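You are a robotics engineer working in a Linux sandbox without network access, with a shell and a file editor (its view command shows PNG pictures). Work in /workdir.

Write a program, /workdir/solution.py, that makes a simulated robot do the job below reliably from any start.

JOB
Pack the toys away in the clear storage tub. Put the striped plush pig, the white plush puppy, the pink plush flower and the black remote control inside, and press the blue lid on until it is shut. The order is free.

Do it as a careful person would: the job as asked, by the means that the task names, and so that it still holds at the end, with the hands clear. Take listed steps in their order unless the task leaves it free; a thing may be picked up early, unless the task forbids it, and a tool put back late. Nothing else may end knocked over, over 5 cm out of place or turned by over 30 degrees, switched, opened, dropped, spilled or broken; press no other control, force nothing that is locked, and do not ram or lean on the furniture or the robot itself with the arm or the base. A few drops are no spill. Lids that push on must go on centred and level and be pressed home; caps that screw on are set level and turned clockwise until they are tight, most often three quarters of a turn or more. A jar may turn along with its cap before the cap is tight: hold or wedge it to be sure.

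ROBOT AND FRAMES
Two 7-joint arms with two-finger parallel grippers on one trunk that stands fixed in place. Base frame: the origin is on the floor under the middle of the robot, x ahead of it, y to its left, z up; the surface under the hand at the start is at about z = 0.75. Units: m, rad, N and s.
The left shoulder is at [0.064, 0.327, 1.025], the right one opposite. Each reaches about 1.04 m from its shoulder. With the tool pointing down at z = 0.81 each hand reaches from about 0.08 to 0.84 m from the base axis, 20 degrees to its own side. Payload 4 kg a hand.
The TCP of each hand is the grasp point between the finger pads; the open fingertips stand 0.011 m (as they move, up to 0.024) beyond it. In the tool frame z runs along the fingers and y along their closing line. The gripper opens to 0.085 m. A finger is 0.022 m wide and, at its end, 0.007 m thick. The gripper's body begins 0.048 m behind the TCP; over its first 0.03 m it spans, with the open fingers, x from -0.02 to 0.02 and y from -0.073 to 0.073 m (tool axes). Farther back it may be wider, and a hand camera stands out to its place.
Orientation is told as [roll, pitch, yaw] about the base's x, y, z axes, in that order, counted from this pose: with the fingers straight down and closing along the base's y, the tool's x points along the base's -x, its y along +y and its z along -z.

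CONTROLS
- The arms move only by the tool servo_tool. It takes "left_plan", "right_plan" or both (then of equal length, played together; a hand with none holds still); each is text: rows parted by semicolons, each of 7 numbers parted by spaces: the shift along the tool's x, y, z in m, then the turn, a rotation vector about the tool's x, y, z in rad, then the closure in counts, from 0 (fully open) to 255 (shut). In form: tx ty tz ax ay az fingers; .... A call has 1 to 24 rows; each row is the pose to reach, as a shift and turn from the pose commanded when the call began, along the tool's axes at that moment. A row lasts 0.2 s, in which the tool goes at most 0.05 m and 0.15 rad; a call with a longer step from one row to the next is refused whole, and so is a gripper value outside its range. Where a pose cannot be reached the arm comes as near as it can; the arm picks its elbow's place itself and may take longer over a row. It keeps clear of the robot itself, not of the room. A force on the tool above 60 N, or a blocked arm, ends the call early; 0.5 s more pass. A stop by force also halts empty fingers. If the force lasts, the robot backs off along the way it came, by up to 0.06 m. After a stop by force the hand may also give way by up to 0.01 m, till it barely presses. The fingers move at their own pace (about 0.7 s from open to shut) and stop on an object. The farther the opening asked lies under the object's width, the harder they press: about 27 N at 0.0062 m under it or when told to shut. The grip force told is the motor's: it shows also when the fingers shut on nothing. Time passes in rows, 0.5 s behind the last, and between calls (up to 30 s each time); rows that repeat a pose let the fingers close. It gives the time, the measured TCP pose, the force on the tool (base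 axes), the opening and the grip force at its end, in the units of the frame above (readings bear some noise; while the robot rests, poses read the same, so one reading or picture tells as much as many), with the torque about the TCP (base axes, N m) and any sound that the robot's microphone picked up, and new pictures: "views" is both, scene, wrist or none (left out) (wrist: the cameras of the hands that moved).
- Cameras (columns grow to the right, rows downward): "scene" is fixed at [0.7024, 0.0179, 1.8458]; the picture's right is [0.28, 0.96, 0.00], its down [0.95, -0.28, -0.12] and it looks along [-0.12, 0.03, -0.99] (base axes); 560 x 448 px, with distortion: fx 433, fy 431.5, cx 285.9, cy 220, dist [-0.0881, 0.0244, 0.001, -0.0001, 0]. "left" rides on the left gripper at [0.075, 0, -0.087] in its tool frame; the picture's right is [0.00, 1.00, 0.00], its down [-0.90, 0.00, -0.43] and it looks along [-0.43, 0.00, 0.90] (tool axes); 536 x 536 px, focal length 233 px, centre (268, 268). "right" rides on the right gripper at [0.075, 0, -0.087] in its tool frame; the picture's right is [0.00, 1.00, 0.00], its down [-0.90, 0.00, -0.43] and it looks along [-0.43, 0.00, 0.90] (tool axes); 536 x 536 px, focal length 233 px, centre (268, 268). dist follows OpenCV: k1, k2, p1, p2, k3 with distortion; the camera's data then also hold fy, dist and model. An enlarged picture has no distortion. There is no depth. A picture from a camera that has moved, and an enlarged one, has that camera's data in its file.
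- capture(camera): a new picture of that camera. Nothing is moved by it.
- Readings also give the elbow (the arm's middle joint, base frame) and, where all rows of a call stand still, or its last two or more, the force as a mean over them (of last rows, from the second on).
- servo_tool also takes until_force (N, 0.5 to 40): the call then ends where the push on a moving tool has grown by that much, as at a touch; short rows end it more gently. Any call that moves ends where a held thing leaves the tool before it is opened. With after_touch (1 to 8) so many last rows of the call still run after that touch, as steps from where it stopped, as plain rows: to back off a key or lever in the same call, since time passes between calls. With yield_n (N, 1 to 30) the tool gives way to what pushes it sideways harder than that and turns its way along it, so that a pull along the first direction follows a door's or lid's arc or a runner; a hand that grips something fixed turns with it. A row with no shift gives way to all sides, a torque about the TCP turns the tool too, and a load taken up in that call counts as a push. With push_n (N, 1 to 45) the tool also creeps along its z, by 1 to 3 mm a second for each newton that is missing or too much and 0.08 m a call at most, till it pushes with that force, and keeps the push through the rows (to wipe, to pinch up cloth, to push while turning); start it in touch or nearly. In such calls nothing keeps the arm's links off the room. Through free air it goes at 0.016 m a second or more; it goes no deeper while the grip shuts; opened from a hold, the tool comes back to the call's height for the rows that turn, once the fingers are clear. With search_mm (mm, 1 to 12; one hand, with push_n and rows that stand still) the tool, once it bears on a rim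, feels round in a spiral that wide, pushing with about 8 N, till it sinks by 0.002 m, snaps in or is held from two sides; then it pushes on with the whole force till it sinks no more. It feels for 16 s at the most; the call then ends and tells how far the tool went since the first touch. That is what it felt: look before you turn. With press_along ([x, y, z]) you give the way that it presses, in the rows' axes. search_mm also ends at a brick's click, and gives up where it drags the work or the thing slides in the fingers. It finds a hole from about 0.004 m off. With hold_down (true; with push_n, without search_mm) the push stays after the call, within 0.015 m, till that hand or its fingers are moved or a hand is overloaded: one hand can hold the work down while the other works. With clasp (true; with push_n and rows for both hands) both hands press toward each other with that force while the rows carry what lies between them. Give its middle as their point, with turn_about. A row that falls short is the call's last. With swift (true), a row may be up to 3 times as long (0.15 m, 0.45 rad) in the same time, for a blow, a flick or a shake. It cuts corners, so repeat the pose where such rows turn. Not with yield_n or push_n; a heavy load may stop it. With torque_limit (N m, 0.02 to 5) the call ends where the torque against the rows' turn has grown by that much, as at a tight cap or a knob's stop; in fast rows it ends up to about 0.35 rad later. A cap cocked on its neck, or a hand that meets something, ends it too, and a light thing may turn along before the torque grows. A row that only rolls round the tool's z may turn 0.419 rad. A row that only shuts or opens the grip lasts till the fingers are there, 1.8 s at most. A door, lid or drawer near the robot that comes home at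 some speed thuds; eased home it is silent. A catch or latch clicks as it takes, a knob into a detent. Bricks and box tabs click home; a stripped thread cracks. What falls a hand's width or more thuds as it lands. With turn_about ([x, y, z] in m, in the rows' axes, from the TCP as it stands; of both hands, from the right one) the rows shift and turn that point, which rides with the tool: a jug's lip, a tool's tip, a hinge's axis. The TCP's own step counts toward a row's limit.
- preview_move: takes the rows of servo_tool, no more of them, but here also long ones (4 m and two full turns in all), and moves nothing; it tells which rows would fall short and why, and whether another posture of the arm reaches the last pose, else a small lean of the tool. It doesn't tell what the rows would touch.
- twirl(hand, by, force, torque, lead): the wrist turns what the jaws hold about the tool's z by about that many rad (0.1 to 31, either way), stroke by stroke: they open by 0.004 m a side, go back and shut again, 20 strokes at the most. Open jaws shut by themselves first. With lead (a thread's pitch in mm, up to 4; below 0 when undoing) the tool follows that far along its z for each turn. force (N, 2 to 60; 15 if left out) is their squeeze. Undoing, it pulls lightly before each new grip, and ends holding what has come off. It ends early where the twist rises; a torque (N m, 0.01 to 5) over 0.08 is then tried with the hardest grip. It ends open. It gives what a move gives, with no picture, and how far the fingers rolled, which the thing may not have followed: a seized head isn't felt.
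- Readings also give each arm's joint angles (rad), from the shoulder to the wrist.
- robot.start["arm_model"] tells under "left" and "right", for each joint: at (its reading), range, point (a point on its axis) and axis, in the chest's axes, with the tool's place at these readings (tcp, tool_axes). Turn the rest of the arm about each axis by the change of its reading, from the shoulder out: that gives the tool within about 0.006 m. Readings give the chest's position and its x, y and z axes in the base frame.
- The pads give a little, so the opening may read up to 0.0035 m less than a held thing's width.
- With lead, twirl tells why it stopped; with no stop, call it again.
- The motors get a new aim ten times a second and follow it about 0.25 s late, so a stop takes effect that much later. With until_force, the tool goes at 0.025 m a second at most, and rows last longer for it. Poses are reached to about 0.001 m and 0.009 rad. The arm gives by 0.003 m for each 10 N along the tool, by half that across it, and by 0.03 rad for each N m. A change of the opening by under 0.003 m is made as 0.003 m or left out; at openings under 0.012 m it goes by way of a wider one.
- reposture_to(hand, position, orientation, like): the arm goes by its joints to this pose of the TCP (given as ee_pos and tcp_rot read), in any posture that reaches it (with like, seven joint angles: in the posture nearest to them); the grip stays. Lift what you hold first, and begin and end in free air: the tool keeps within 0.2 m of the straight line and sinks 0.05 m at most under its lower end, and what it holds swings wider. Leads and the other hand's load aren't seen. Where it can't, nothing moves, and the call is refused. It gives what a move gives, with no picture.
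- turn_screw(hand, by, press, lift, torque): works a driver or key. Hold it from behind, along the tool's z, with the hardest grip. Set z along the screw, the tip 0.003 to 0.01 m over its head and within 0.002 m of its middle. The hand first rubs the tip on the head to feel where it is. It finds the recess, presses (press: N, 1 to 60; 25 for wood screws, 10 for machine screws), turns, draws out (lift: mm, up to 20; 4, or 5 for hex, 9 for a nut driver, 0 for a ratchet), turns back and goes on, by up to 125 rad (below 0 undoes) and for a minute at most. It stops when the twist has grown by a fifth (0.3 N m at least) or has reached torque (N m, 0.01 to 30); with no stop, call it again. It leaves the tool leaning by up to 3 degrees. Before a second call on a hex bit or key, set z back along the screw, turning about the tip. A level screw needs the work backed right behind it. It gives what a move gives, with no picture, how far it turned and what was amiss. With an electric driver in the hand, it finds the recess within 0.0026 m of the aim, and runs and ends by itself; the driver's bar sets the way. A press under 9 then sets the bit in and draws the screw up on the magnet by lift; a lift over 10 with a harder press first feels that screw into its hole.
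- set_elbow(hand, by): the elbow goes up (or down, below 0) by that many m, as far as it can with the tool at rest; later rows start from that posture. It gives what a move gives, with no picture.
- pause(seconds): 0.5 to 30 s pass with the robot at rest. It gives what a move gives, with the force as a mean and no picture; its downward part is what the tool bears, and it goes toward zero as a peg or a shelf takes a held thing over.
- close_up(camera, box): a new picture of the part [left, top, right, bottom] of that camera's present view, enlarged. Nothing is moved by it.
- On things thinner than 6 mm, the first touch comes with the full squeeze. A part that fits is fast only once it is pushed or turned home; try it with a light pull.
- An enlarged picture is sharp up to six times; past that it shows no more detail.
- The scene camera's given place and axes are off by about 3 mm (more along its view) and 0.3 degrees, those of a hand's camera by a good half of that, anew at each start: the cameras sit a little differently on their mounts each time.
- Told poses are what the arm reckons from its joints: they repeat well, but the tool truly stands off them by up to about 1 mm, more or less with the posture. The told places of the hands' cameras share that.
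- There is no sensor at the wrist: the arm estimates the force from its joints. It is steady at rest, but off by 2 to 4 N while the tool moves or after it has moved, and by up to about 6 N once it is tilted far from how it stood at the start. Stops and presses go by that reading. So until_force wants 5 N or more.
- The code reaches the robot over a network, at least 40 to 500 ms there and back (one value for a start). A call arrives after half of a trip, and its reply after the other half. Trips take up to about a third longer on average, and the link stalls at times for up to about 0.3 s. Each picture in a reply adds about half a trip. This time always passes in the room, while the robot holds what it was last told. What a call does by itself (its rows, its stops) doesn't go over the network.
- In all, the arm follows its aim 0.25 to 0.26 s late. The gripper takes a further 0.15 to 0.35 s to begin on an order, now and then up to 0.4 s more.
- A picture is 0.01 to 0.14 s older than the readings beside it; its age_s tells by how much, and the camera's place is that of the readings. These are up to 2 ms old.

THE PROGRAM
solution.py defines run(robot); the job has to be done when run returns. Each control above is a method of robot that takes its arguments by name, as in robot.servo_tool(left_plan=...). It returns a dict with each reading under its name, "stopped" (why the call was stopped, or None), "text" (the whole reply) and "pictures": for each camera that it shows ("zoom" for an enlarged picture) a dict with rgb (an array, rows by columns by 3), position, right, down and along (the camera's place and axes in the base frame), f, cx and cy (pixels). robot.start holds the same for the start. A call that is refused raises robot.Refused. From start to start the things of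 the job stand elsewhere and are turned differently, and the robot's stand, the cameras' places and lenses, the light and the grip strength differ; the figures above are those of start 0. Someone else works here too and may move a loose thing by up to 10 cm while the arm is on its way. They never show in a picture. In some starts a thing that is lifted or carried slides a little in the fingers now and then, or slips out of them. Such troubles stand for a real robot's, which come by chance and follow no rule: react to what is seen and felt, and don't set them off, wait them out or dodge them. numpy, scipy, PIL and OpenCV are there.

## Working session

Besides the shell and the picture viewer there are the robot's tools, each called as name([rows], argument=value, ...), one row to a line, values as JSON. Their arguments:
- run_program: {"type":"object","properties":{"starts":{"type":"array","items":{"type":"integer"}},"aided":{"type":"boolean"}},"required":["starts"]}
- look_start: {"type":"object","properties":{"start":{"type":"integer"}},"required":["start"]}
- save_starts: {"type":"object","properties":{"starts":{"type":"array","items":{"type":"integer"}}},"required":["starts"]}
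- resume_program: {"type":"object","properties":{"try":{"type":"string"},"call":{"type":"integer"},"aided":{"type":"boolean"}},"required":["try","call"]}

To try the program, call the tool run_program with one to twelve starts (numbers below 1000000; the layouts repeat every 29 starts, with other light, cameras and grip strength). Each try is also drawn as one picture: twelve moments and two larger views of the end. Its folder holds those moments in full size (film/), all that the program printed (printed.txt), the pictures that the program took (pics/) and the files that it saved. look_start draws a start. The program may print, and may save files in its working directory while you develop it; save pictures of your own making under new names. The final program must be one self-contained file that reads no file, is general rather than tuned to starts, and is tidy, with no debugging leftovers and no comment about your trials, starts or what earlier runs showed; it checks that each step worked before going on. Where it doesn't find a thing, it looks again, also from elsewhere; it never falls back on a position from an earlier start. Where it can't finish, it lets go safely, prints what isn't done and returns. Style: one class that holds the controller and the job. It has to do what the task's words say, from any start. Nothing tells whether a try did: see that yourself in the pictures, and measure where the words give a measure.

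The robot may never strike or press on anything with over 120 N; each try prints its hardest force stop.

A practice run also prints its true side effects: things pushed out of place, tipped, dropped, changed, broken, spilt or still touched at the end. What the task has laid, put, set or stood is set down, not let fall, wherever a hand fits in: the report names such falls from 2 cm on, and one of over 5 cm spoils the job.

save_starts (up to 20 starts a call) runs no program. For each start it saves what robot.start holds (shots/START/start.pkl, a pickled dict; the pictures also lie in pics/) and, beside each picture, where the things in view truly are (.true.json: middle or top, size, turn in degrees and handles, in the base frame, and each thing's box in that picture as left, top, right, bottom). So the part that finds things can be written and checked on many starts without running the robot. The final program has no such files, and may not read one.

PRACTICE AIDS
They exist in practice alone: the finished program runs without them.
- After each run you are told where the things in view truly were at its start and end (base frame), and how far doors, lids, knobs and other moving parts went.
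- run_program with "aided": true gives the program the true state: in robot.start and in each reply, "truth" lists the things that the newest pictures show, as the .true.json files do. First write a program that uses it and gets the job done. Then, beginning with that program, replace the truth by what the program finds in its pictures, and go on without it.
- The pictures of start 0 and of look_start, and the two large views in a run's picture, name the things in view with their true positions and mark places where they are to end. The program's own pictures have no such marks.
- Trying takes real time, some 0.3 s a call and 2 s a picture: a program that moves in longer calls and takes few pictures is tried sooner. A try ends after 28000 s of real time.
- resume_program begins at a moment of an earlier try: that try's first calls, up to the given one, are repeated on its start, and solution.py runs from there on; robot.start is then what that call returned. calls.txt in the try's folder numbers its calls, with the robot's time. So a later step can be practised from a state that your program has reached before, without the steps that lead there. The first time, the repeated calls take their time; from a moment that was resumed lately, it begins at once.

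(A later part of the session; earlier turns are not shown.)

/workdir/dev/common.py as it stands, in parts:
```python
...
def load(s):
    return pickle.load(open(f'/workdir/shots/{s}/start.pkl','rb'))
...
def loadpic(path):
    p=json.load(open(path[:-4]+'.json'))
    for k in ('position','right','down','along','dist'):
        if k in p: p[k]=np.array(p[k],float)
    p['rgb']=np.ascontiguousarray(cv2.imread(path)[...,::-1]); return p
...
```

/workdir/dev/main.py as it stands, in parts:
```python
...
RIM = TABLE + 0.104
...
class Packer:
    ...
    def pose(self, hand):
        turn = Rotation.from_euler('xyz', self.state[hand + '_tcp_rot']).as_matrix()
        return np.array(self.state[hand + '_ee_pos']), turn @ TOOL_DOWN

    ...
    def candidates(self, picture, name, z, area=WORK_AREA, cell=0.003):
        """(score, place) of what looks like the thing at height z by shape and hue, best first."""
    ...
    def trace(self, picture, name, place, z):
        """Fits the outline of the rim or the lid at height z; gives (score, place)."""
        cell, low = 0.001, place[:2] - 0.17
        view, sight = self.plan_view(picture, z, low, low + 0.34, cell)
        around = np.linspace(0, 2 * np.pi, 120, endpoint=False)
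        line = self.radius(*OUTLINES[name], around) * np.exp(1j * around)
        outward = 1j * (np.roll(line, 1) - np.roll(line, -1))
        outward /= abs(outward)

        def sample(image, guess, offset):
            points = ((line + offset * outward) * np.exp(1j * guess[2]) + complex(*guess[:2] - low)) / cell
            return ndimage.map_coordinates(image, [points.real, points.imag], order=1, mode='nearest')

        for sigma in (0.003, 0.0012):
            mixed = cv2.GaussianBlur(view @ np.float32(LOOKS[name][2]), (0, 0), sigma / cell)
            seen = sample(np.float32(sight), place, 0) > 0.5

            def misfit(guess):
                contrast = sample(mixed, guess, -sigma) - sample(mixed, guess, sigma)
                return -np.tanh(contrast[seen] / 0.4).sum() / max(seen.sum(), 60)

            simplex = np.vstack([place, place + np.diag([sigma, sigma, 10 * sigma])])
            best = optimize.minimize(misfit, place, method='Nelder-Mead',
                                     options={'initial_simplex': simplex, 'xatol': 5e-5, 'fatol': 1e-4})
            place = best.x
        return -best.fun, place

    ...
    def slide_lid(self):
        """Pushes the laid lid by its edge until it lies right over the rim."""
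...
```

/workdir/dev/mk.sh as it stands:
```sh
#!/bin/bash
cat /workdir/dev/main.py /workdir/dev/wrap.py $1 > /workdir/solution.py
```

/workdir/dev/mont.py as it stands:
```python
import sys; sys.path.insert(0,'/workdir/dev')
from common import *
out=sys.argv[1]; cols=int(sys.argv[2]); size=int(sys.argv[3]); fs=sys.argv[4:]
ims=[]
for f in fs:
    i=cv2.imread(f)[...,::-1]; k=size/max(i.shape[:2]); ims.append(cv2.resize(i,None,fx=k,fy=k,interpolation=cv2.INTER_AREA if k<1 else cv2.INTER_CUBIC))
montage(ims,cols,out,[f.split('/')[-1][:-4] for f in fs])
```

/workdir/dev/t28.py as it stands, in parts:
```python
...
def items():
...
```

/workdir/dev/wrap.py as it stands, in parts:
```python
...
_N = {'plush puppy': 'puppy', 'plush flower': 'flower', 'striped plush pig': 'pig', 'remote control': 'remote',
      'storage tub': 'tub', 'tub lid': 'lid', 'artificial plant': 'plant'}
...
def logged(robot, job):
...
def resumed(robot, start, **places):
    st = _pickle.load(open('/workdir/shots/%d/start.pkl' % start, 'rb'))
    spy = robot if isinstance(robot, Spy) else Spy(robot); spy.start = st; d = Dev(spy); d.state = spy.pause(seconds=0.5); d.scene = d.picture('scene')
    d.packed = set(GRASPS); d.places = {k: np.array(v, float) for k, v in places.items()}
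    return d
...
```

View /tmp/m.png

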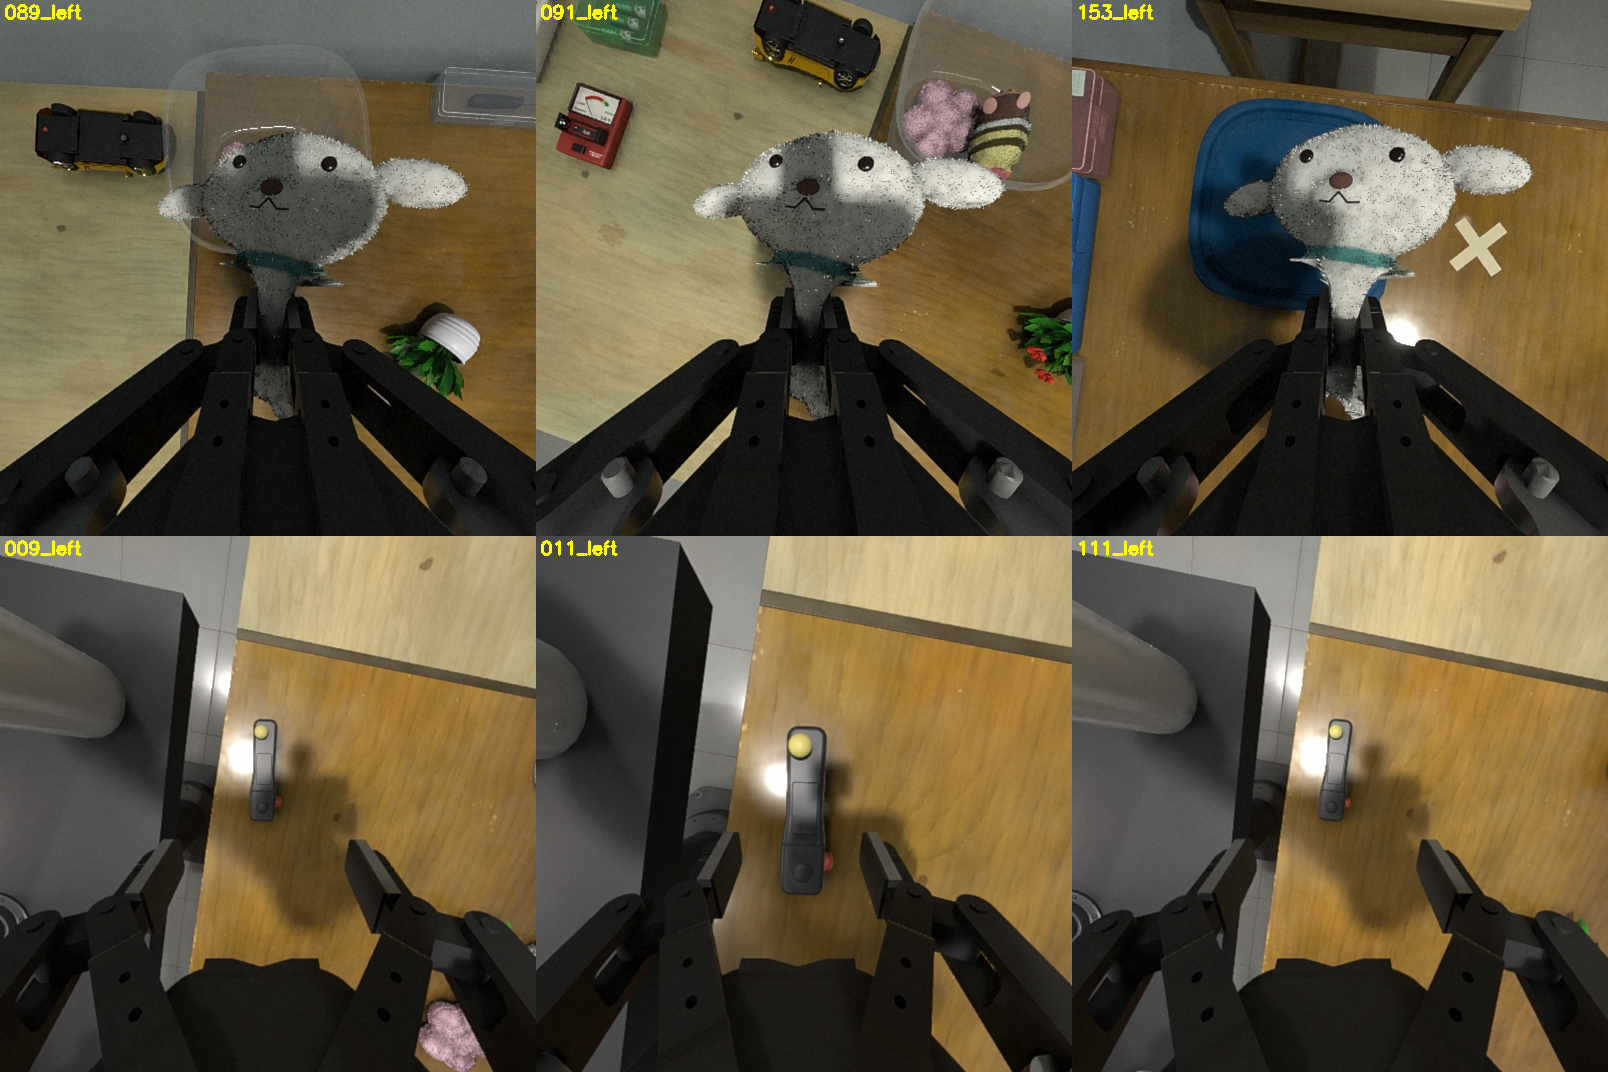

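```bash
cd /workdir && cat > solution.py <<'EOF'
def run(robot):
    print([l for l in robot.start['text'].split('\n') if not l.startswith(('right', 'chest', 'left_joint', 'left_elbow', 'left_ft', 'left_tcp', 'truth', 'left joint'))])
    o = robot.capture(camera='scene'); print([t for t in o['truth'] if 'remote' in t['name']][0]['centre'])
EOF
```

```text
(no output)
```

resume_program(try="077_start24", call=11, aided=true)

```text
start 24: the program ran to its end; ended at 36 s after 1 calls; force stops 0; side effects: remote is still touched; picture: runs/081_start24/film.png
truly, at the start (base frame, m): remote control middle [0.288, 0.283, 0.761], turned 98.0 degrees; storage tub top [0.71, 0.384, 0.753], turned -107.0 degrees; striped plush pig middle [0.45, -0.104, 0.776]; storage tub middle [0.71, 0.384, 0.802], turned -107.0 degrees; plush puppy middle [0.79, 0.081, 0.768]; plush flower middle [0.642, -0.049, 0.768]; artificial plant middle [0.633, 0.084, 0.781], turned -129.0 degrees; drive stick middle [0.278, 0.326, 0.787], turned to -0.0 degrees (shut 0.0, open 25.0); light button middle [0.311, 0.25, 0.764], slid to -0.0 (shut 0.0, open 0.003)
truly, at the end (base frame, m): remote control middle [0.286, 0.282, 0.761], turned 99.0 degrees; storage tub top [0.71, 0.384, 0.753], turned -107.0 degrees; striped plush pig middle [0.45, -0.104, 0.776]; storage tub middle [0.71, 0.384, 0.802], turned -107.0 degrees; plush puppy middle [0.79, 0.081, 0.768]; plush flower middle [0.642, -0.049, 0.768]; drive stick middle [0.275, 0.325, 0.787], turned to -0.0 degrees (shut 0.0, open 25.0); light button middle [0.31, 0.25, 0.764], slid to -0.0 (shut 0.0, open 0.003); artificial plant middle [0.633, 0.084, 0.781], turned -129.0 degrees
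truly, parts that move: drive stick turns from 0 (shut) to 25 (open) degrees: -0 at the start, -0 to -0 on the way, -0 at the end; light button slides from 0 (shut) to 3 (open) mm: -0 at the start, -0 to -0 on the way, -0 at the end
['time: 35.6', 'left_ee_pos: [0.2857, 0.2837, 0.7785]', 'left_contact_force: [0.3, 0.0, 1.2]', 'left_mean force: [0.25, 0.01, 1.08]', 'left_gripper_width: 0.0304', 'left_finger_force: 23.9']
[0.286, 0.282, 0.761]
```

resume_program(try="077_start24", call=13, aided=true)

```text
start 24: the program ran to its end; ended at 39 s after 1 calls; force stops 0; side effects: none; picture: runs/082_start24/film.png
truly, at the start (base frame, m): remote control middle [0.288, 0.283, 0.761], turned 98.0 degrees; storage tub top [0.71, 0.384, 0.753], turned -107.0 degrees; striped plush pig middle [0.45, -0.104, 0.776]; storage tub middle [0.71, 0.384, 0.802], turned -107.0 degrees; plush puppy middle [0.79, 0.081, 0.768]; plush flower middle [0.642, -0.049, 0.768]; artificial plant middle [0.633, 0.084, 0.781], turned -129.0 degrees; drive stick middle [0.278, 0.326, 0.787], turned to -0.0 degrees (shut 0.0, open 25.0); light button middle [0.311, 0.25, 0.764], slid to -0.0 (shut 0.0, open 0.003)
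truly, at the end (base frame, m): remote control middle [0.288, 0.277, 0.761], turned 94.0 degrees; storage tub top [0.71, 0.384, 0.753], turned -107.0 degrees; striped plush pig middle [0.45, -0.104, 0.776]; storage tub middle [0.71, 0.384, 0.802], turned -107.0 degrees; plush puppy middle [0.79, 0.081, 0.768]; plush flower middle [0.642, -0.049, 0.768]; drive stick middle [0.281, 0.321, 0.787], turned to 0.0 degrees (shut 0.0, open 25.0); light button middle [0.308, 0.243, 0.764], slid to -0.0 (shut 0.0, open 0.003); artificial plant middle [0.633, 0.084, 0.781], turned -129.0 degrees
truly, parts that move: drive stick turns from 0 (shut) to 25 (open) degrees: -0 at the start, -0 to -0 on the way, 0 at the end; light button slides from 0 (shut) to 3 (open) mm: -0 at the start, -0 to -0 on the way, -0 at the end
['time: 38.8', 'left_ee_pos: [0.2847, 0.2839, 0.9231]', 'left_contact_force: [0.5, 0.1, 0.2]', 'left_mean force: [0.37, 0.0, 0.25]', 'left_gripper_width: 0.0852', 'left_finger_force: 0.0']
[0.288, 0.277, 0.761]
```

```bash
cd /workdir && cat > dev/r10.py <<'EOF'
def truth(spy, cam='left'):
    out = spy.r.pause(seconds=0.5); T = {}
    for c in ('scene', 'right', 'left'):
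        for t in spy.r.capture(camera=c)['truth']:
            if t['name'] in _N and 'centre' in t: T[_N[t['name']]] = t
        if 'lid' in T and 'tub' in T: break
    return T
def brief(T):
    return ' '.join('%s %s y%s t%s' % (n, T[n]['centre'], T[n].get('yaw'), T[n].get('tilt')) for n in ('tub', 'lid') if n in T)
def run(robot):
    def job(spy):
        d = resumed(spy, 26, tub=(0.5828, 0.3712, 1.3089)); d.bias = np.array([-0.0027, 0.00064, 0]); d.opening = {'left': 0.0, 'right': 0.0}
        print('TRUE', brief(truth(spy)), d.pose('right')[0], d.pose('right')[1][:, 2])
        sv = d.servo
        def servo(*a, **k):
            r = sv(*a, **k); print('TRUE', brief(truth(spy))); return r
        d.servo = servo
        d.slide_lid()
    logged(robot, job)
    print(''.join(l for l in open('log.txt') if l.startswith(('TRUE', '    watch')) or 'servo' in l))
EOF
dev/mk.sh /workdir/dev/r10.py; grep -h '~ tub' runs/0[4-7]*_start*/log.txt | head -30; python3 - <<'EOF'
import json,glob,numpy as np
P=np.array([json.load(open(f))['position'] for f in glob.glob('/workdir/shots/*/pics/000_scene.json')]); print(len(P),P.min(0),P.max(0))
EOF
```

```text
    ~ tub [0.589, 0.372, 0.802] -> [0.59, 0.365, 0.802] yaw 28.0 tilt 0 top None
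    ~ tub [0.528, 0.325, 0.802] -> [0.529, 0.33, 0.802] yaw -16.0 tilt 0 top None
    ~ tub [0.702, 0.309, 0.802] -> [0.706, 0.31, 0.802] yaw -171.0 tilt 0 top None
    ~ tub [0.82, 0.31, 0.802] -> [0.824, 0.31, 0.802] yaw -90.0 tilt 0 top None
    ~ tub [0.539, 0.351, 0.802] -> [0.536, 0.357, 0.802] yaw -151.0 tilt 0 top None
    ~ tub [0.701, 0.311, 0.802] -> [0.698, 0.31, 0.809] yaw -172.0 tilt 5 top None
    ~ tub [0.698, 0.31, 0.809] -> [0.701, 0.31, 0.802] yaw -172.0 tilt 0 top None
    ~ tub [0.701, 0.311, 0.802] -> [0.696, 0.311, 0.802] yaw -172.0 tilt 0 top None
    ~ tub [0.756, 0.496, 0.802] -> [0.764, 0.494, 0.802] yaw 6.0 tilt 0 top None
    ~ tub [0.702, 0.309, 0.802] -> [0.706, 0.309, 0.802] yaw -171.0 tilt 0 top None
    ~ tub [0.677, 0.37, 0.802] -> [0.681, 0.367, 0.802] yaw 70.0 tilt 0 top None
    ~ tub [0.539, 0.351, 0.802] -> [0.545, 0.338, 0.802] yaw -150.0 tilt 0 top None
    ~ tub [0.589, 0.372, 0.802] -> [0.592, 0.364, 0.802] yaw 32.0 tilt 0 top None
    ~ tub [0.592, 0.364, 0.802] -> [0.599, 0.351, 0.802] yaw 32.0 tilt 0 top None
    ~ tub [0.599, 0.351, 0.802] -> [0.587, 0.359, 0.802] yaw 30.0 tilt 0 top None
    ~ tub [0.792, 0.284, 0.802] -> [0.786, 0.277, 0.802] yaw 8.0 tilt 0 top None
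    ~ tub [0.786, 0.277, 0.802] -> [0.79, 0.276, 0.802] yaw 9.0 tilt 0 top None
    ~ tub [0.636, 0.429, 0.802] -> [0.631, 0.425, 0.802] yaw -165.0 tilt 0 top None
    ~ tub [0.643, 0.338, 0.802] -> [0.642, 0.334, 0.802] yaw 113.0 tilt 0 top None
    ~ tub [0.61, 0.368, 0.802] -> [0.602, 0.355, 0.802] yaw 85.0 tilt 0 top None
    ~ tub [0.681, 0.457, 0.802] -> [0.677, 0.459, 0.802] yaw -6.0 tilt 0 top None
    ~ tub [0.677, 0.459, 0.802] -> [0.675, 0.451, 0.802] yaw -4.0 tilt 0 top None
    ~ tub [0.612, 0.297, 0.802] -> [0.543, 0.276, 0.802] yaw 82.0 tilt 0 top None
    ~ tub [0.543, 0.276, 0.802] -> [0.55, 0.27, 0.802] yaw 79.0 tilt 0 top None
    ~ tub [0.55, 0.27, 0.802] -> [0.551, 0.274, 0.802] yaw 79.0 tilt 0 top None
    ~ tub [0.551, 0.274, 0.802] -> [0.551, 0.27, 0.802] yaw 80.0 tilt 0 top None
    ~ tub [0.612, 0.297, 0.802] -> [0.616, 0.297, 0.802] yaw 93.0 tilt 0 top None
    ~ tub [0.616, 0.297, 0.802] -> [0.624, 0.297, 0.802] yaw 93.0 tilt 0 top None
    ~ tub [0.624, 0.297, 0.802] -> [0.657, 0.303, 0.802] yaw 98.0 tilt 0 top None
    ~ tub [0.657, 0.303, 0.802] -> [0.667, 0.304, 0.802] yaw 101.0 tilt 0 top None
81 [ 0.1726 -0.3079  1.7809] [0.9195 0.5595 2.2772]
```

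resume_program(try="077_start26", call=122, aided=true)

```text
start 26: the program ran to its end; ended at 262 s after 14 calls; force stops 0; side effects: none; picture: runs/083_start26/film.png
truly, at the start (base frame, m): remote control middle [0.366, 0.233, 0.761], turned 80.0 degrees; storage tub top [0.583, 0.371, 0.753], turned 75.0 degrees; striped plush pig middle [0.4, -0.104, 0.776]; storage tub middle [0.583, 0.371, 0.802], turned 75.0 degrees; plush puppy middle [0.74, 0.081, 0.768]; plush flower middle [0.592, -0.049, 0.768]; drive stick middle [0.37, 0.277, 0.787], turned to -0.0 degrees (shut 0.0, open 25.0); artificial plant middle [0.583, 0.084, 0.781], turned -129.0 degrees
truly, at the end (base frame, m): remote control middle [0.566, 0.329, 0.764], turned 160.0 degrees; storage tub top [0.58, 0.376, 0.753], turned 74.0 degrees; striped plush pig middle [0.608, 0.336, 0.801]; storage tub middle [0.58, 0.376, 0.802], turned 74.0 degrees; plush puppy middle [0.604, 0.388, 0.81]; plush flower middle [0.586, 0.398, 0.77]; drive stick middle [0.523, 0.341, 0.79], turned to 0.0 degrees (shut 0.0, open 25.0); tub lid middle [0.583, 0.37, 0.857], turned -106.0 degrees; artificial plant middle [0.583, 0.084, 0.781], turned -129.0 degrees; front wheels middle [0.85, 0.496, 0.781], turned to 6.0 degrees (shut 0.0, open 360.0)
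truly, parts that move: drive stick turns from 0 (shut) to 25 (open) degrees: -0 at the start, -0 to 0.1 on the way, 0 at the end; front wheels turns from 0 (shut) to 360 (open) degrees: 6 at the start, 6 to 6 on the way, 6 at the end; rear wheels turns from 0 (shut) to 360 (open) degrees: 0 at the start, 0 to 0 on the way, 0 at the end; clear pencil case lid turns from 0 (shut) to 115 (open) degrees: -0 at the start, -0 to -0 on the way, -0 at the end; blue pencil case lid turns from 0 (shut) to 115 (open) degrees: -0 at the start, -0 to -0 on the way, -0 at the end; test button slides from 0 (shut) to 3 (open) mm: -0 at the start, -0 to -0 on the way, -0 at the end; pink box lid turns from 0 (shut) to 115 (open) degrees: -0 at the start, -0 to -0 on the way, -0 at the end
picks 0 surveys 0 stowlooks 0 drags 0 pushes 0 presses 0 takes 0 stick 0 refused 0 lost 0 short 0 | TRUE tub [0.58, 0.376, 0.802] y74.0 t0 lid [0.583, 0.37, 0.857] y-106.0 t2 TRUE tub [0.58, 0.376, 0.802] y74.0 t0 lid [0.583, 0.37, 0.857] y-106.0 t2 
TRUE tub [0.58, 0.376, 0.802] y74.0 t0 lid [0.57, 0.345, 0.857] y-105.0 t2 [0.5036 0.2004 0.8544] [ 0.3597  0.933  -0.0018]
[3] 255s servo r [0.5292, 0.2341, 0.8542] w 0.0 F [-2.1, 3.0, 1.0] [0.2 1.4 -0.6 1.7 0.8 -1.1 1.9] e1.11 
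TRUE tub [0.58, 0.376, 0.802] y74.0 t0 lid [0.581, 0.366, 0.857] y-105.0 t2
    watch lid [0.5811 0.3674 1.297 ] err mm [0.1 1.4] -0.7 deg z 0.857 tilt 2 tub [0.5828 0.3712 1.3089]
[5] 258s servo r [0.5307, 0.2378, 0.8544] w 0.0 F [-2.3, 2.8, 2.3] [0.3 1.4 -0.6 1.7 0.8 -1.1 1.9] e1.11 
TRUE tub [0.58, 0.376, 0.802] y74.0 t0 lid [0.583, 0.37, 0.857] y-106.0 t2
[6] 260s servo r [0.5203, 0.2094, 0.8549] w 0.0 F [-1.5, 3.7, 1.9] [0.2 1.4 -0.6 1.8 0.8 -1.1 2.0] e1.11 
TRUE tub [0.58, 0.376, 0.802] y74.0 t0 lid [0.583, 0.37, 0.857] y-106.0 t2
```

```bash
cd /workdir && cat > solution.py <<'EOF'
def run(robot):
    s = robot.start; print(s['right_ee_pos'], s['right_tcp_rot'], s['right_gripper_width'], s['right_contact_force'])
    T = {t['name']: t for c in ('scene', 'right') for t in robot.capture(camera=c)['truth']}
    print([(n, T[n]['centre'], T[n].get('yaw'), T[n].get('tilt')) for n in ('storage tub', 'tub lid') if n in T])
EOF
sed -i 's/^    T = .*/    T = {t["name"]: t for c in ("scene", "right") for t in robot.capture(camera=c)["truth"] if "centre" in t}/' solution.py
```

```text
(no output)
```

resume_program(try="077_start26", call=118, aided=true)

```text
start 26: the program ran to its end; ended at 244 s after 2 calls; force stops 0; side effects: tub/cap is still touched; picture: runs/084_start26/film.png
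truly, at the start (base frame, m): remote control middle [0.366, 0.233, 0.761], turned 80.0 degrees; storage tub top [0.583, 0.371, 0.753], turned 75.0 degrees; striped plush pig middle [0.4, -0.104, 0.776]; storage tub middle [0.583, 0.371, 0.802], turned 75.0 degrees; plush puppy middle [0.74, 0.081, 0.768]; plush flower middle [0.592, -0.049, 0.768]; drive stick middle [0.37, 0.277, 0.787], turned to -0.0 degrees (shut 0.0, open 25.0); artificial plant middle [0.583, 0.084, 0.781], turned -129.0 degrees
truly, at the end (base frame, m): remote control middle [0.566, 0.329, 0.764], turned 160.0 degrees; storage tub top [0.58, 0.376, 0.753], turned 74.0 degrees; striped plush pig middle [0.608, 0.336, 0.801]; storage tub middle [0.58, 0.376, 0.802], turned 74.0 degrees; plush puppy middle [0.604, 0.389, 0.81]; plush flower middle [0.586, 0.398, 0.77]; tub lid middle [0.572, 0.345, 0.864], turned -104.0 degrees; drive stick middle [0.523, 0.341, 0.79], turned to 0.0 degrees (shut 0.0, open 25.0); artificial plant middle [0.583, 0.084, 0.781], turned -129.0 degrees; front wheels middle [0.85, 0.496, 0.781], turned to 6.0 degrees (shut 0.0, open 360.0)
truly, parts that move: drive stick turns from 0 (shut) to 25 (open) degrees: -0 at the start, -0 to 0.1 on the way, 0 at the end; front wheels turns from 0 (shut) to 360 (open) degrees: 6 at the start, 6 to 6 on the way, 6 at the end; rear wheels turns from 0 (shut) to 360 (open) degrees: 0 at the start, 0 to 0 on the way, 0 at the end; clear pencil case lid turns from 0 (shut) to 115 (open) degrees: -0 at the start, -0 to -0 on the way, -0 at the end; blue pencil case lid turns from 0 (shut) to 115 (open) degrees: -0 at the start, -0 to -0 on the way, -0 at the end; test button slides from 0 (shut) to 3 (open) mm: -0 at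 the start, -0 to -0 on the way, -0 at the end; pink box lid turns from 0 (shut) to 115 (open) degrees: -0 at the start, -0 to -0 on the way, -0 at the end
[0.523, 0.2382, 0.8691] [1.573, -0.004, -0.358] 0.0105 [-1.8, 4.4, 1.7]
[('storage tub', [0.58, 0.376, 0.802], 74.0, 0), ('tub lid', [0.572, 0.345, 0.864], -104.0, 3)]
```

resume_program(try="077_start26", call=119, aided=true)

```text
start 26: the program ran to its end; ended at 246 s after 2 calls; force stops 0; side effects: tub/cap is still touched; picture: runs/085_start26/film.png
truly, at the start (base frame, m): remote control middle [0.366, 0.233, 0.761], turned 80.0 degrees; storage tub top [0.583, 0.371, 0.753], turned 75.0 degrees; striped plush pig middle [0.4, -0.104, 0.776]; storage tub middle [0.583, 0.371, 0.802], turned 75.0 degrees; plush puppy middle [0.74, 0.081, 0.768]; plush flower middle [0.592, -0.049, 0.768]; drive stick middle [0.37, 0.277, 0.787], turned to -0.0 degrees (shut 0.0, open 25.0); artificial plant middle [0.583, 0.084, 0.781], turned -129.0 degrees
truly, at the end (base frame, m): remote control middle [0.566, 0.329, 0.764], turned 160.0 degrees; striped plush pig middle [0.608, 0.336, 0.801]; storage tub middle [0.58, 0.376, 0.802], turned 74.0 degrees; plush puppy middle [0.604, 0.389, 0.81]; plush flower middle [0.586, 0.398, 0.77]; tub lid middle [0.57, 0.345, 0.859], turned -105.0 degrees; drive stick middle [0.523, 0.341, 0.79], turned to 0.0 degrees (shut 0.0, open 25.0); artificial plant middle [0.583, 0.084, 0.781], turned -129.0 degrees; front wheels middle [0.85, 0.496, 0.781], turned to 6.0 degrees (shut 0.0, open 360.0)
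truly, parts that move: drive stick turns from 0 (shut) to 25 (open) degrees: -0 at the start, -0 to -0 on the way, 0 at the end; front wheels turns from 0 (shut) to 360 (open) degrees: 6 at the start, 6 to 6 on the way, 6 at the end
[0.5188, 0.2388, 0.856] [1.581, 0.0, -0.369] 0.0107 [-1.6, 3.8, 5.5]
[('storage tub', [0.58, 0.376, 0.802], 74.0, 0), ('tub lid', [0.57, 0.345, 0.859], -105.0, 1)]
```

```bash
cd /workdir && cat > dev/t37.py <<'EOF'
import os; os.environ['OMP_NUM_THREADS']=os.environ['OPENBLAS_NUM_THREADS']='1'
from data import *
import main, pickle
from main import *
import multiprocessing as mp
cv2.setNumThreads(1)
np.set_printoptions(precision=1,suppress=True,linewidth=200)
class R: start=pickle.load(open('/workdir/shots/0/start.pkl','rb'))
P=Packer(R)
def masked(pic,grow):
    rgb=np.float32(cv2.GaussianBlur(pic['rgb'],(0,0),1))+12
    blue=np.uint8(rgb[...,2]>1.5*rgb[...,0])
    px=(pic['position'][2]-RIM)/pic['f']
    return dict(pic,gripper=cv2.distanceTransform(1-blue,cv2.DIST_L2,3)*px<grow)
def one(d):
    Z=sorted(glob.glob(d+'pics/*_zoom.png'))
    if len(Z)<8: return None
    pics=[loadpic(z) for z in Z]
    p0=pics[0]; ray=p0['along']+p0['right']*(p0['rgb'].shape[1]/2-p0['cx'])/p0['f']+p0['down']*(p0['rgb'].shape[0]/2-p0['cy'])/p0['f']; c=p0['position']+ray*(RIM-p0['position'][2])/ray[2]
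    near=np.r_[c[:2],0]
    f=sorted([P.trace(p0,'tub',q,RIM) for _,q in P.candidates(p0,'tub',RIM,(c[:2]-.3,c[:2]+.3),0.002)[:3]],key=lambda x:-x[0])
    if not f: return None
    t=f[0][1]; false=max([s for s,q in f if norm(q[:2]-t[:2])>0.02] or [0])
    out={}
    rng=np.random.default_rng(1)
    for grow in (0.002,0.004,0.006):
        m=masked(pics[5],grow); r=[]
        for k in range(3):
            a=rng.uniform(0,7); s,q=P.trace(m,'tub',t+(k>0)*np.r_[0.006*np.cos(a),0.006*np.sin(a),0.03*np.sin(3*a)],RIM)
            r.append(np.r_[s*100,(q-t)[:2]*1e3,np.degrees(q[2]-t[2])])
        out[grow]=np.array(r)
    return d,f[0][0],false,out
if __name__=='__main__':
    D=[d for d in sorted(glob.glob('runs/0[67][0-9]_start*/')) if d.split('/')[1][:3] in('068','076','077','066','067','065')]
    with mp.Pool(os.cpu_count()) as pool: R_=[r for r in pool.map(one,D) if r]
    print(len(R_),'open tub true',(100*np.percentile([r[1] for r in R_],[0,5,50])),'false',100*np.percentile([r[2] for r in R_],[50,95,100]))
    for g in (0.002,0.004,0.006):
        for k in (0,1):
            E=np.array([r[3][g][k] for r in R_]); print(g,k,'score',np.percentile(E[:,0],[0,10,50]),'dist',np.percentile(norm(E[:,1:3],axis=1),[50,80,90,100]),'yaw',np.percentile(abs(E[:,3]),[50,90,100]))
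    for r in R_:
        if norm(r[3][0.004][:,1:3],axis=1).max()>3: print(r[0],r[3][0.004].ravel())
EOF
python3 dev/t37.py
```

```text
42 open tub true [58.6 62.2 75.6] false [23.2 34.3 39.4]
0.002 0 score [36.7 42.9 56.2] dist [0.6 1.  1.5 6.7] yaw [0.4 1.1 2. ]
0.002 1 score [36.8 43.1 55.9] dist [0.6 1.  1.5 6.6] yaw [0.3 1.1 2. ]
0.004 0 score [33.1 39.1 51.1] dist [0.6 1.2 1.6 6.8] yaw [0.4 1.  2.6]
0.004 1 score [34.2 38.8 51.9] dist [0.6 1.  1.5 6.9] yaw [0.4 1.1 2.1]
0.006 0 score [32.  36.  48.9] dist [0.6 1.  1.6 6.8] yaw [0.5 1.2 2. ]
0.006 1 score [32.2 36.8 51.6] dist [ 0.6  1.   1.7 10.5] yaw [0.4 1.2 6.6]
runs/067_start30/ [ 57.2   1.6   0.    1.   57.2   1.5   0.    1.   66.8  -0.8 -10.7  -6.6]
runs/076_start99/ [62.9  0.  -0.2 -0.5 56.9  0.  -0.2 -0.3 48.   1.4 -7.9 -5.9]
runs/077_start26/ [34.5 -3.4  6.  -1.1 34.6 -3.4  6.  -1.  34.5 -3.3  5.9 -1. ]
```

```bash
cd /workdir && cat > dev/t38.py <<'EOF'
from t37 import *
import time
def filled(pic):
    rgb=cv2.GaussianBlur(pic['rgb'],(0,0),1)+12.0
    blue=cv2.dilate(np.uint8(rgb[...,2]>1.5*rgb[...,0]),np.ones((5,5)))
    nearest=ndimage.distance_transform_edt(blue,return_indices=True)[1]
    return dict(pic,rgb=pic['rgb'][tuple(nearest)])
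def multi(pic,t):
    return max((P.trace(pic,'tub',t+[x,y,0],RIM) for x,y in product((-0.008,0,0.008),repeat=2)),key=lambda f:f[0])
def one(d):
    Z=sorted(glob.glob(d+'pics/*_zoom.png'))
    if len(Z)<8: return None
    pics=[loadpic(z) for z in Z]
    p0=pics[0]; ray=p0['along']+p0['right']*(p0['rgb'].shape[1]/2-p0['cx'])/p0['f']+p0['down']*(p0['rgb'].shape[0]/2-p0['cy'])/p0['f']; c=p0['position']+ray*(RIM-p0['position'][2])/ray[2]
    f=sorted([P.trace(p0,'tub',q,RIM) for _,q in P.candidates(p0,'tub',RIM,(c[:2]-.3,c[:2]+.3),0.002)[:3]],key=lambda x:-x[0])
    t=f[0][1]; out={}; rng=np.random.default_rng(int(d.split('start')[1][:-1]))
    for i in (3,5,6,7):
        m=filled(pics[i]); r=[]
        if i==5 and 'start26' in d: cv2.imwrite('/tmp/f.png',m['rgb'][...,::-1])
        for e in (0,0.008,0.015):
            a=rng.uniform(0,7); t0=time.process_time(); s,q=multi(m,t+np.r_[e*np.cos(a),e*np.sin(a),4*e*np.sin(3*a)])
            r.append(np.r_[s*100,(q-t)[:2]*1e3,np.degrees(q[2]-t[2]),time.process_time()-t0])
        out[i]=np.array(r)
    return d,out
if __name__=='__main__':
    D=[d for d in sorted(glob.glob('runs/0[67][0-9]_start*/')) if d.split('/')[1][:3] in('068','076','077','066','067','065')]
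    with mp.Pool(os.cpu_count()) as pool: R_=[r for r in pool.map(one,D) if r]
    for g in (3,5,6,7):
        for k in (0,1,2):
            E=np.array([r[1][g][k] for r in R_]); print(g,k,'score',np.percentile(E[:,0],[0,10,50,90,100]),'dist',np.percentile(norm(E[:,1:3],axis=1),[50,80,90,100]),'yaw',np.percentile(abs(E[:,3]),[50,90,100]),'t',E[:,4].mean().round(2))
    for r in R_:
        if norm(r[1][5][:,1:3],axis=1).max()>3: print(r[0],r[1][5][:,:4].ravel())
EOF
python3 dev/t38.py
```

```text
3 0 score [18.  24.4 33.3 41.4 50.3] dist [ 1.   2.1  7.8 24.8] yaw [0.9 3.3 6.7] t 0.11
3 1 score [17.9 24.3 33.5 41.5 50.3] dist [ 1.1  1.9  7.9 24.6] yaw [0.8 2.2 6.6] t 0.11
3 2 score [14.4 24.5 33.5 41.3 50.2] dist [ 1.1  2.1  5.7 12.8] yaw [0.8 1.7 5.6] t 0.11
5 0 score [21.6 28.3 33.5 40.1 49.6] dist [ 0.7  1.7  2.8 12.4] yaw [0.7 1.8 7.8] t 0.11
5 1 score [21.9 28.4 33.6 40.1 49.7] dist [ 0.9  1.7  6.4 12.5] yaw [0.9 2.4 7.5] t 0.11
5 2 score [21.9 28.5 33.4 40.3 49.7] dist [ 1.   1.8  2.9 12.4] yaw [0.7 1.8 7.6] t 0.11
6 0 score [ 6.7  8.9 17.6 25.9 30.3] dist [15.7 20.1 24.5 63.6] yaw [ 2.9 12.4 40.9] t 0.11
6 1 score [ 7.2  9.6 17.3 26.  30.1] dist [15.7 21.3 27.1 89.2] yaw [ 3.5 10.1 26.4] t 0.11
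6 2 score [ 6.8  9.2 15.8 25.5 29.5] dist [14.5 21.  24.6 30. ] yaw [ 3.8 15.9 44.1] t 0.11
7 0 score [ 4.5  7.  17.4 24.2 31.1] dist [11.3 18.  24.3 44.7] yaw [ 3.4 16.4 32. ] t 0.11
7 1 score [ 4.6  7.  16.1 23.7 25.2] dist [11.3 18.5 22.6 44.7] yaw [ 2.6 10.2 31.4] t 0.11
7 2 score [ 4.6  6.9 17.5 23.6 31. ] dist [12.2 20.  26.2 51.6] yaw [ 4.2 14.9 33.6] t 0.11
runs/067_start30/ [ 39.6  -1.2 -12.3  -7.8  39.7  -1.3 -12.4  -7.5  39.5  -1.2 -12.3  -7.6]
runs/067_start7/ [ 33.3   0.6  -9.9   6.7  33.3   0.5 -10.    6.7  33.3   0.4 -10.    7. ]
runs/068_start91/ [30.1  0.2  0.2  0.2 33.6  2.8 -8.4 -4.2 30.2  0.3  0.1  0.2]
runs/077_start104/ [29.2  7.4 -4.  -1.6 29.3  7.3 -3.9 -1.8 29.2  7.3 -4.  -1.8]
runs/077_start26/ [21.6 -3.4  5.9 -1.3 21.9 -3.4  5.9 -1.1 21.9 -3.1  5.8 -1.1]
```

```bash
cd /workdir && cat > dev/t39.py <<'EOF'
from t37 import *
import inspect, textwrap
src=textwrap.dedent(inspect.getsource(Packer.trace))
src=src.replace("return -np.tanh(contrast[seen] / 0.4).sum() / max(seen.sum(), 60)","return -np.tanh(contrast / 0.4) @ sample(soft, guess, 0) / max(seen.sum(), 60)").replace("seen = sample(","soft = cv2.blur(np.float32(sight), (3, 3)); seen = sample(")
ns=dict(vars(main)); exec(src,ns); Packer.dyn=ns['trace']
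def prep(pic,fill,g):
    rgb=cv2.GaussianBlur(pic['rgb'],(0,0),1)+12.0
    blue=cv2.dilate(np.uint8(rgb[...,2]>1.5*rgb[...,0]),np.ones((g,g)))
    nearest=ndimage.distance_transform_edt(blue,return_indices=True)[1]
    return dict(pic,rgb=pic['rgb'][tuple(nearest)] if fill else pic['rgb'],gripper=blue>0)
V={'mask':(0,7,'trace'),'fill':(1,7,'trace'),'dyn':(0,7,'dyn'),'filldyn':(1,7,'dyn'),'filldyn11':(1,11,'dyn'),'dyn15':(0,15,'dyn')}
def one(d):
    Z=sorted(glob.glob(d+'pics/*_zoom.png'))
    if len(Z)<8: return None
    pics=[loadpic(z) for z in Z]
    p0=pics[0]; ray=p0['along']+p0['right']*(p0['rgb'].shape[1]/2-p0['cx'])/p0['f']+p0['down']*(p0['rgb'].shape[0]/2-p0['cy'])/p0['f']; c=p0['position']+ray*(RIM-p0['position'][2])/ray[2]
    f=sorted([P.trace(p0,'tub',q,RIM) for _,q in P.candidates(p0,'tub',RIM,(c[:2]-.3,c[:2]+.3),0.002)[:3]],key=lambda x:-x[0])
    t=f[0][1]; out={}
    if 'start26' in d: t=t+[-0.0034,0.006,0]
    for v,(fill,g,fn) in V.items():
      rng=np.random.default_rng(int(d.split('start')[1][:-1]))
      for i in (5,7):
        m=prep(pics[i],fill,g); r=[]
        for e in (0,0.008,0.015):
            a=rng.uniform(0,7); t1=t+np.r_[e*np.cos(a),e*np.sin(a),4*e*np.sin(3*a)]
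            s,q=max((getattr(P,fn)(m,'tub',t1+[x,y,0],RIM) for x,y in product((-0.008,0,0.008),repeat=2)),key=lambda f:f[0])
            r.append(np.r_[s*100,(q-t)[:2]*1e3,np.degrees(q[2]-t[2])])
        out[v,i]=np.array(r)
    return d,out
if __name__=='__main__':
    print(loadpic('runs/077_start26/pics/145_zoom.png')['rgb'].shape)
    D=[d for d in sorted(glob.glob('runs/0[67][0-9]_start*/')) if d.split('/')[1][:3] in('068','076','077','066','067','065')]
    with mp.Pool(os.cpu_count()) as pool: R_=[r for r in pool.map(one,D) if r]
    for v in V:
        E=np.vstack([r[1][v,5] for r in R_]); N_=np.vstack([r[1][v,7] for r in R_])
        print(v,'score',np.percentile(E[:,0],[0,10,50]),'none',np.percentile(N_[:,0],[50,90,100]),'dist',np.percentile(norm(E[:,1:3],axis=1),[50,80,90,95,100]),'yaw',np.percentile(abs(E[:,3]),[50,90,100]),[r[0][5:-1] for r in R_ if norm(r[1][v,5][:,1:3],axis=1).max()>3])
EOF
python3 dev/t39.py
```

```text
(445, 560, 3)
mask score [34.3 45.7 58.1] none [ 0.  36.7 51.7] dist [ 0.6  1.2  1.6 13.  33.4] yaw [ 0.4  1.4 90.1] ['067_start17', '067_start30', '068_start77', '077_start104', '077_start21', '077_start28']
fill score [34.7 43.3 56.5] none [ 9.1 25.4 45.9] dist [ 0.6  1.5  1.8  2.7 14.9] yaw [ 0.5  1.9 11.4] ['067_start30', '067_start7', '068_start76', '077_start104']
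dyn score [34.6 42.4 55.1] none [10.  28.4 43.1] dist [ 1.6  2.8  3.4 10.3 15.6] yaw [ 0.8  2.5 10.4] ['067_start30', '067_start7', '068_start76', '068_start91', '076_start92', '076_start99', '077_start104', '077_start23']
filldyn score [35.3 41.2 54.7] none [12.3 34.5 45.3] dist [ 1.3  2.7  5.2 11.3 15.6] yaw [ 0.7  2.4 10.8] ['067_start30', '067_start7', '068_start76', '068_start91', '076_start92', '076_start99', '077_start104']
filldyn11 score [32.9 39.1 51.1] none [ 7.3 28.9 43.7] dist [ 1.3  2.8  3.1  9.4 15.8] yaw [ 0.6  1.7 89.2] ['067_start30', '067_start7', '068_start76', '076_start103', '076_start92', '076_start99', '077_start104']
dyn15 score [30.4 35.6 49. ] none [ 5.8 23.6 43.9] dist [ 1.6  2.8  3.2  7.8 17.3] yaw [0.9 1.8 9.4] ['067_start30', '067_start7', '068_start76', '068_start87', '076_start92', '076_start99', '077_start104', '077_start23']
```

```bash
cd /workdir && F=""; for d in 067_start30 067_start7 077_start104 068_start76 076_start99 077_start21; do F="$F $(ls runs/$d/pics/*_zoom.png | sed -n 6p)"; done; python3 dev/mont.py /tmp/m.png 3 560 $F
```

```text
(no output)
```

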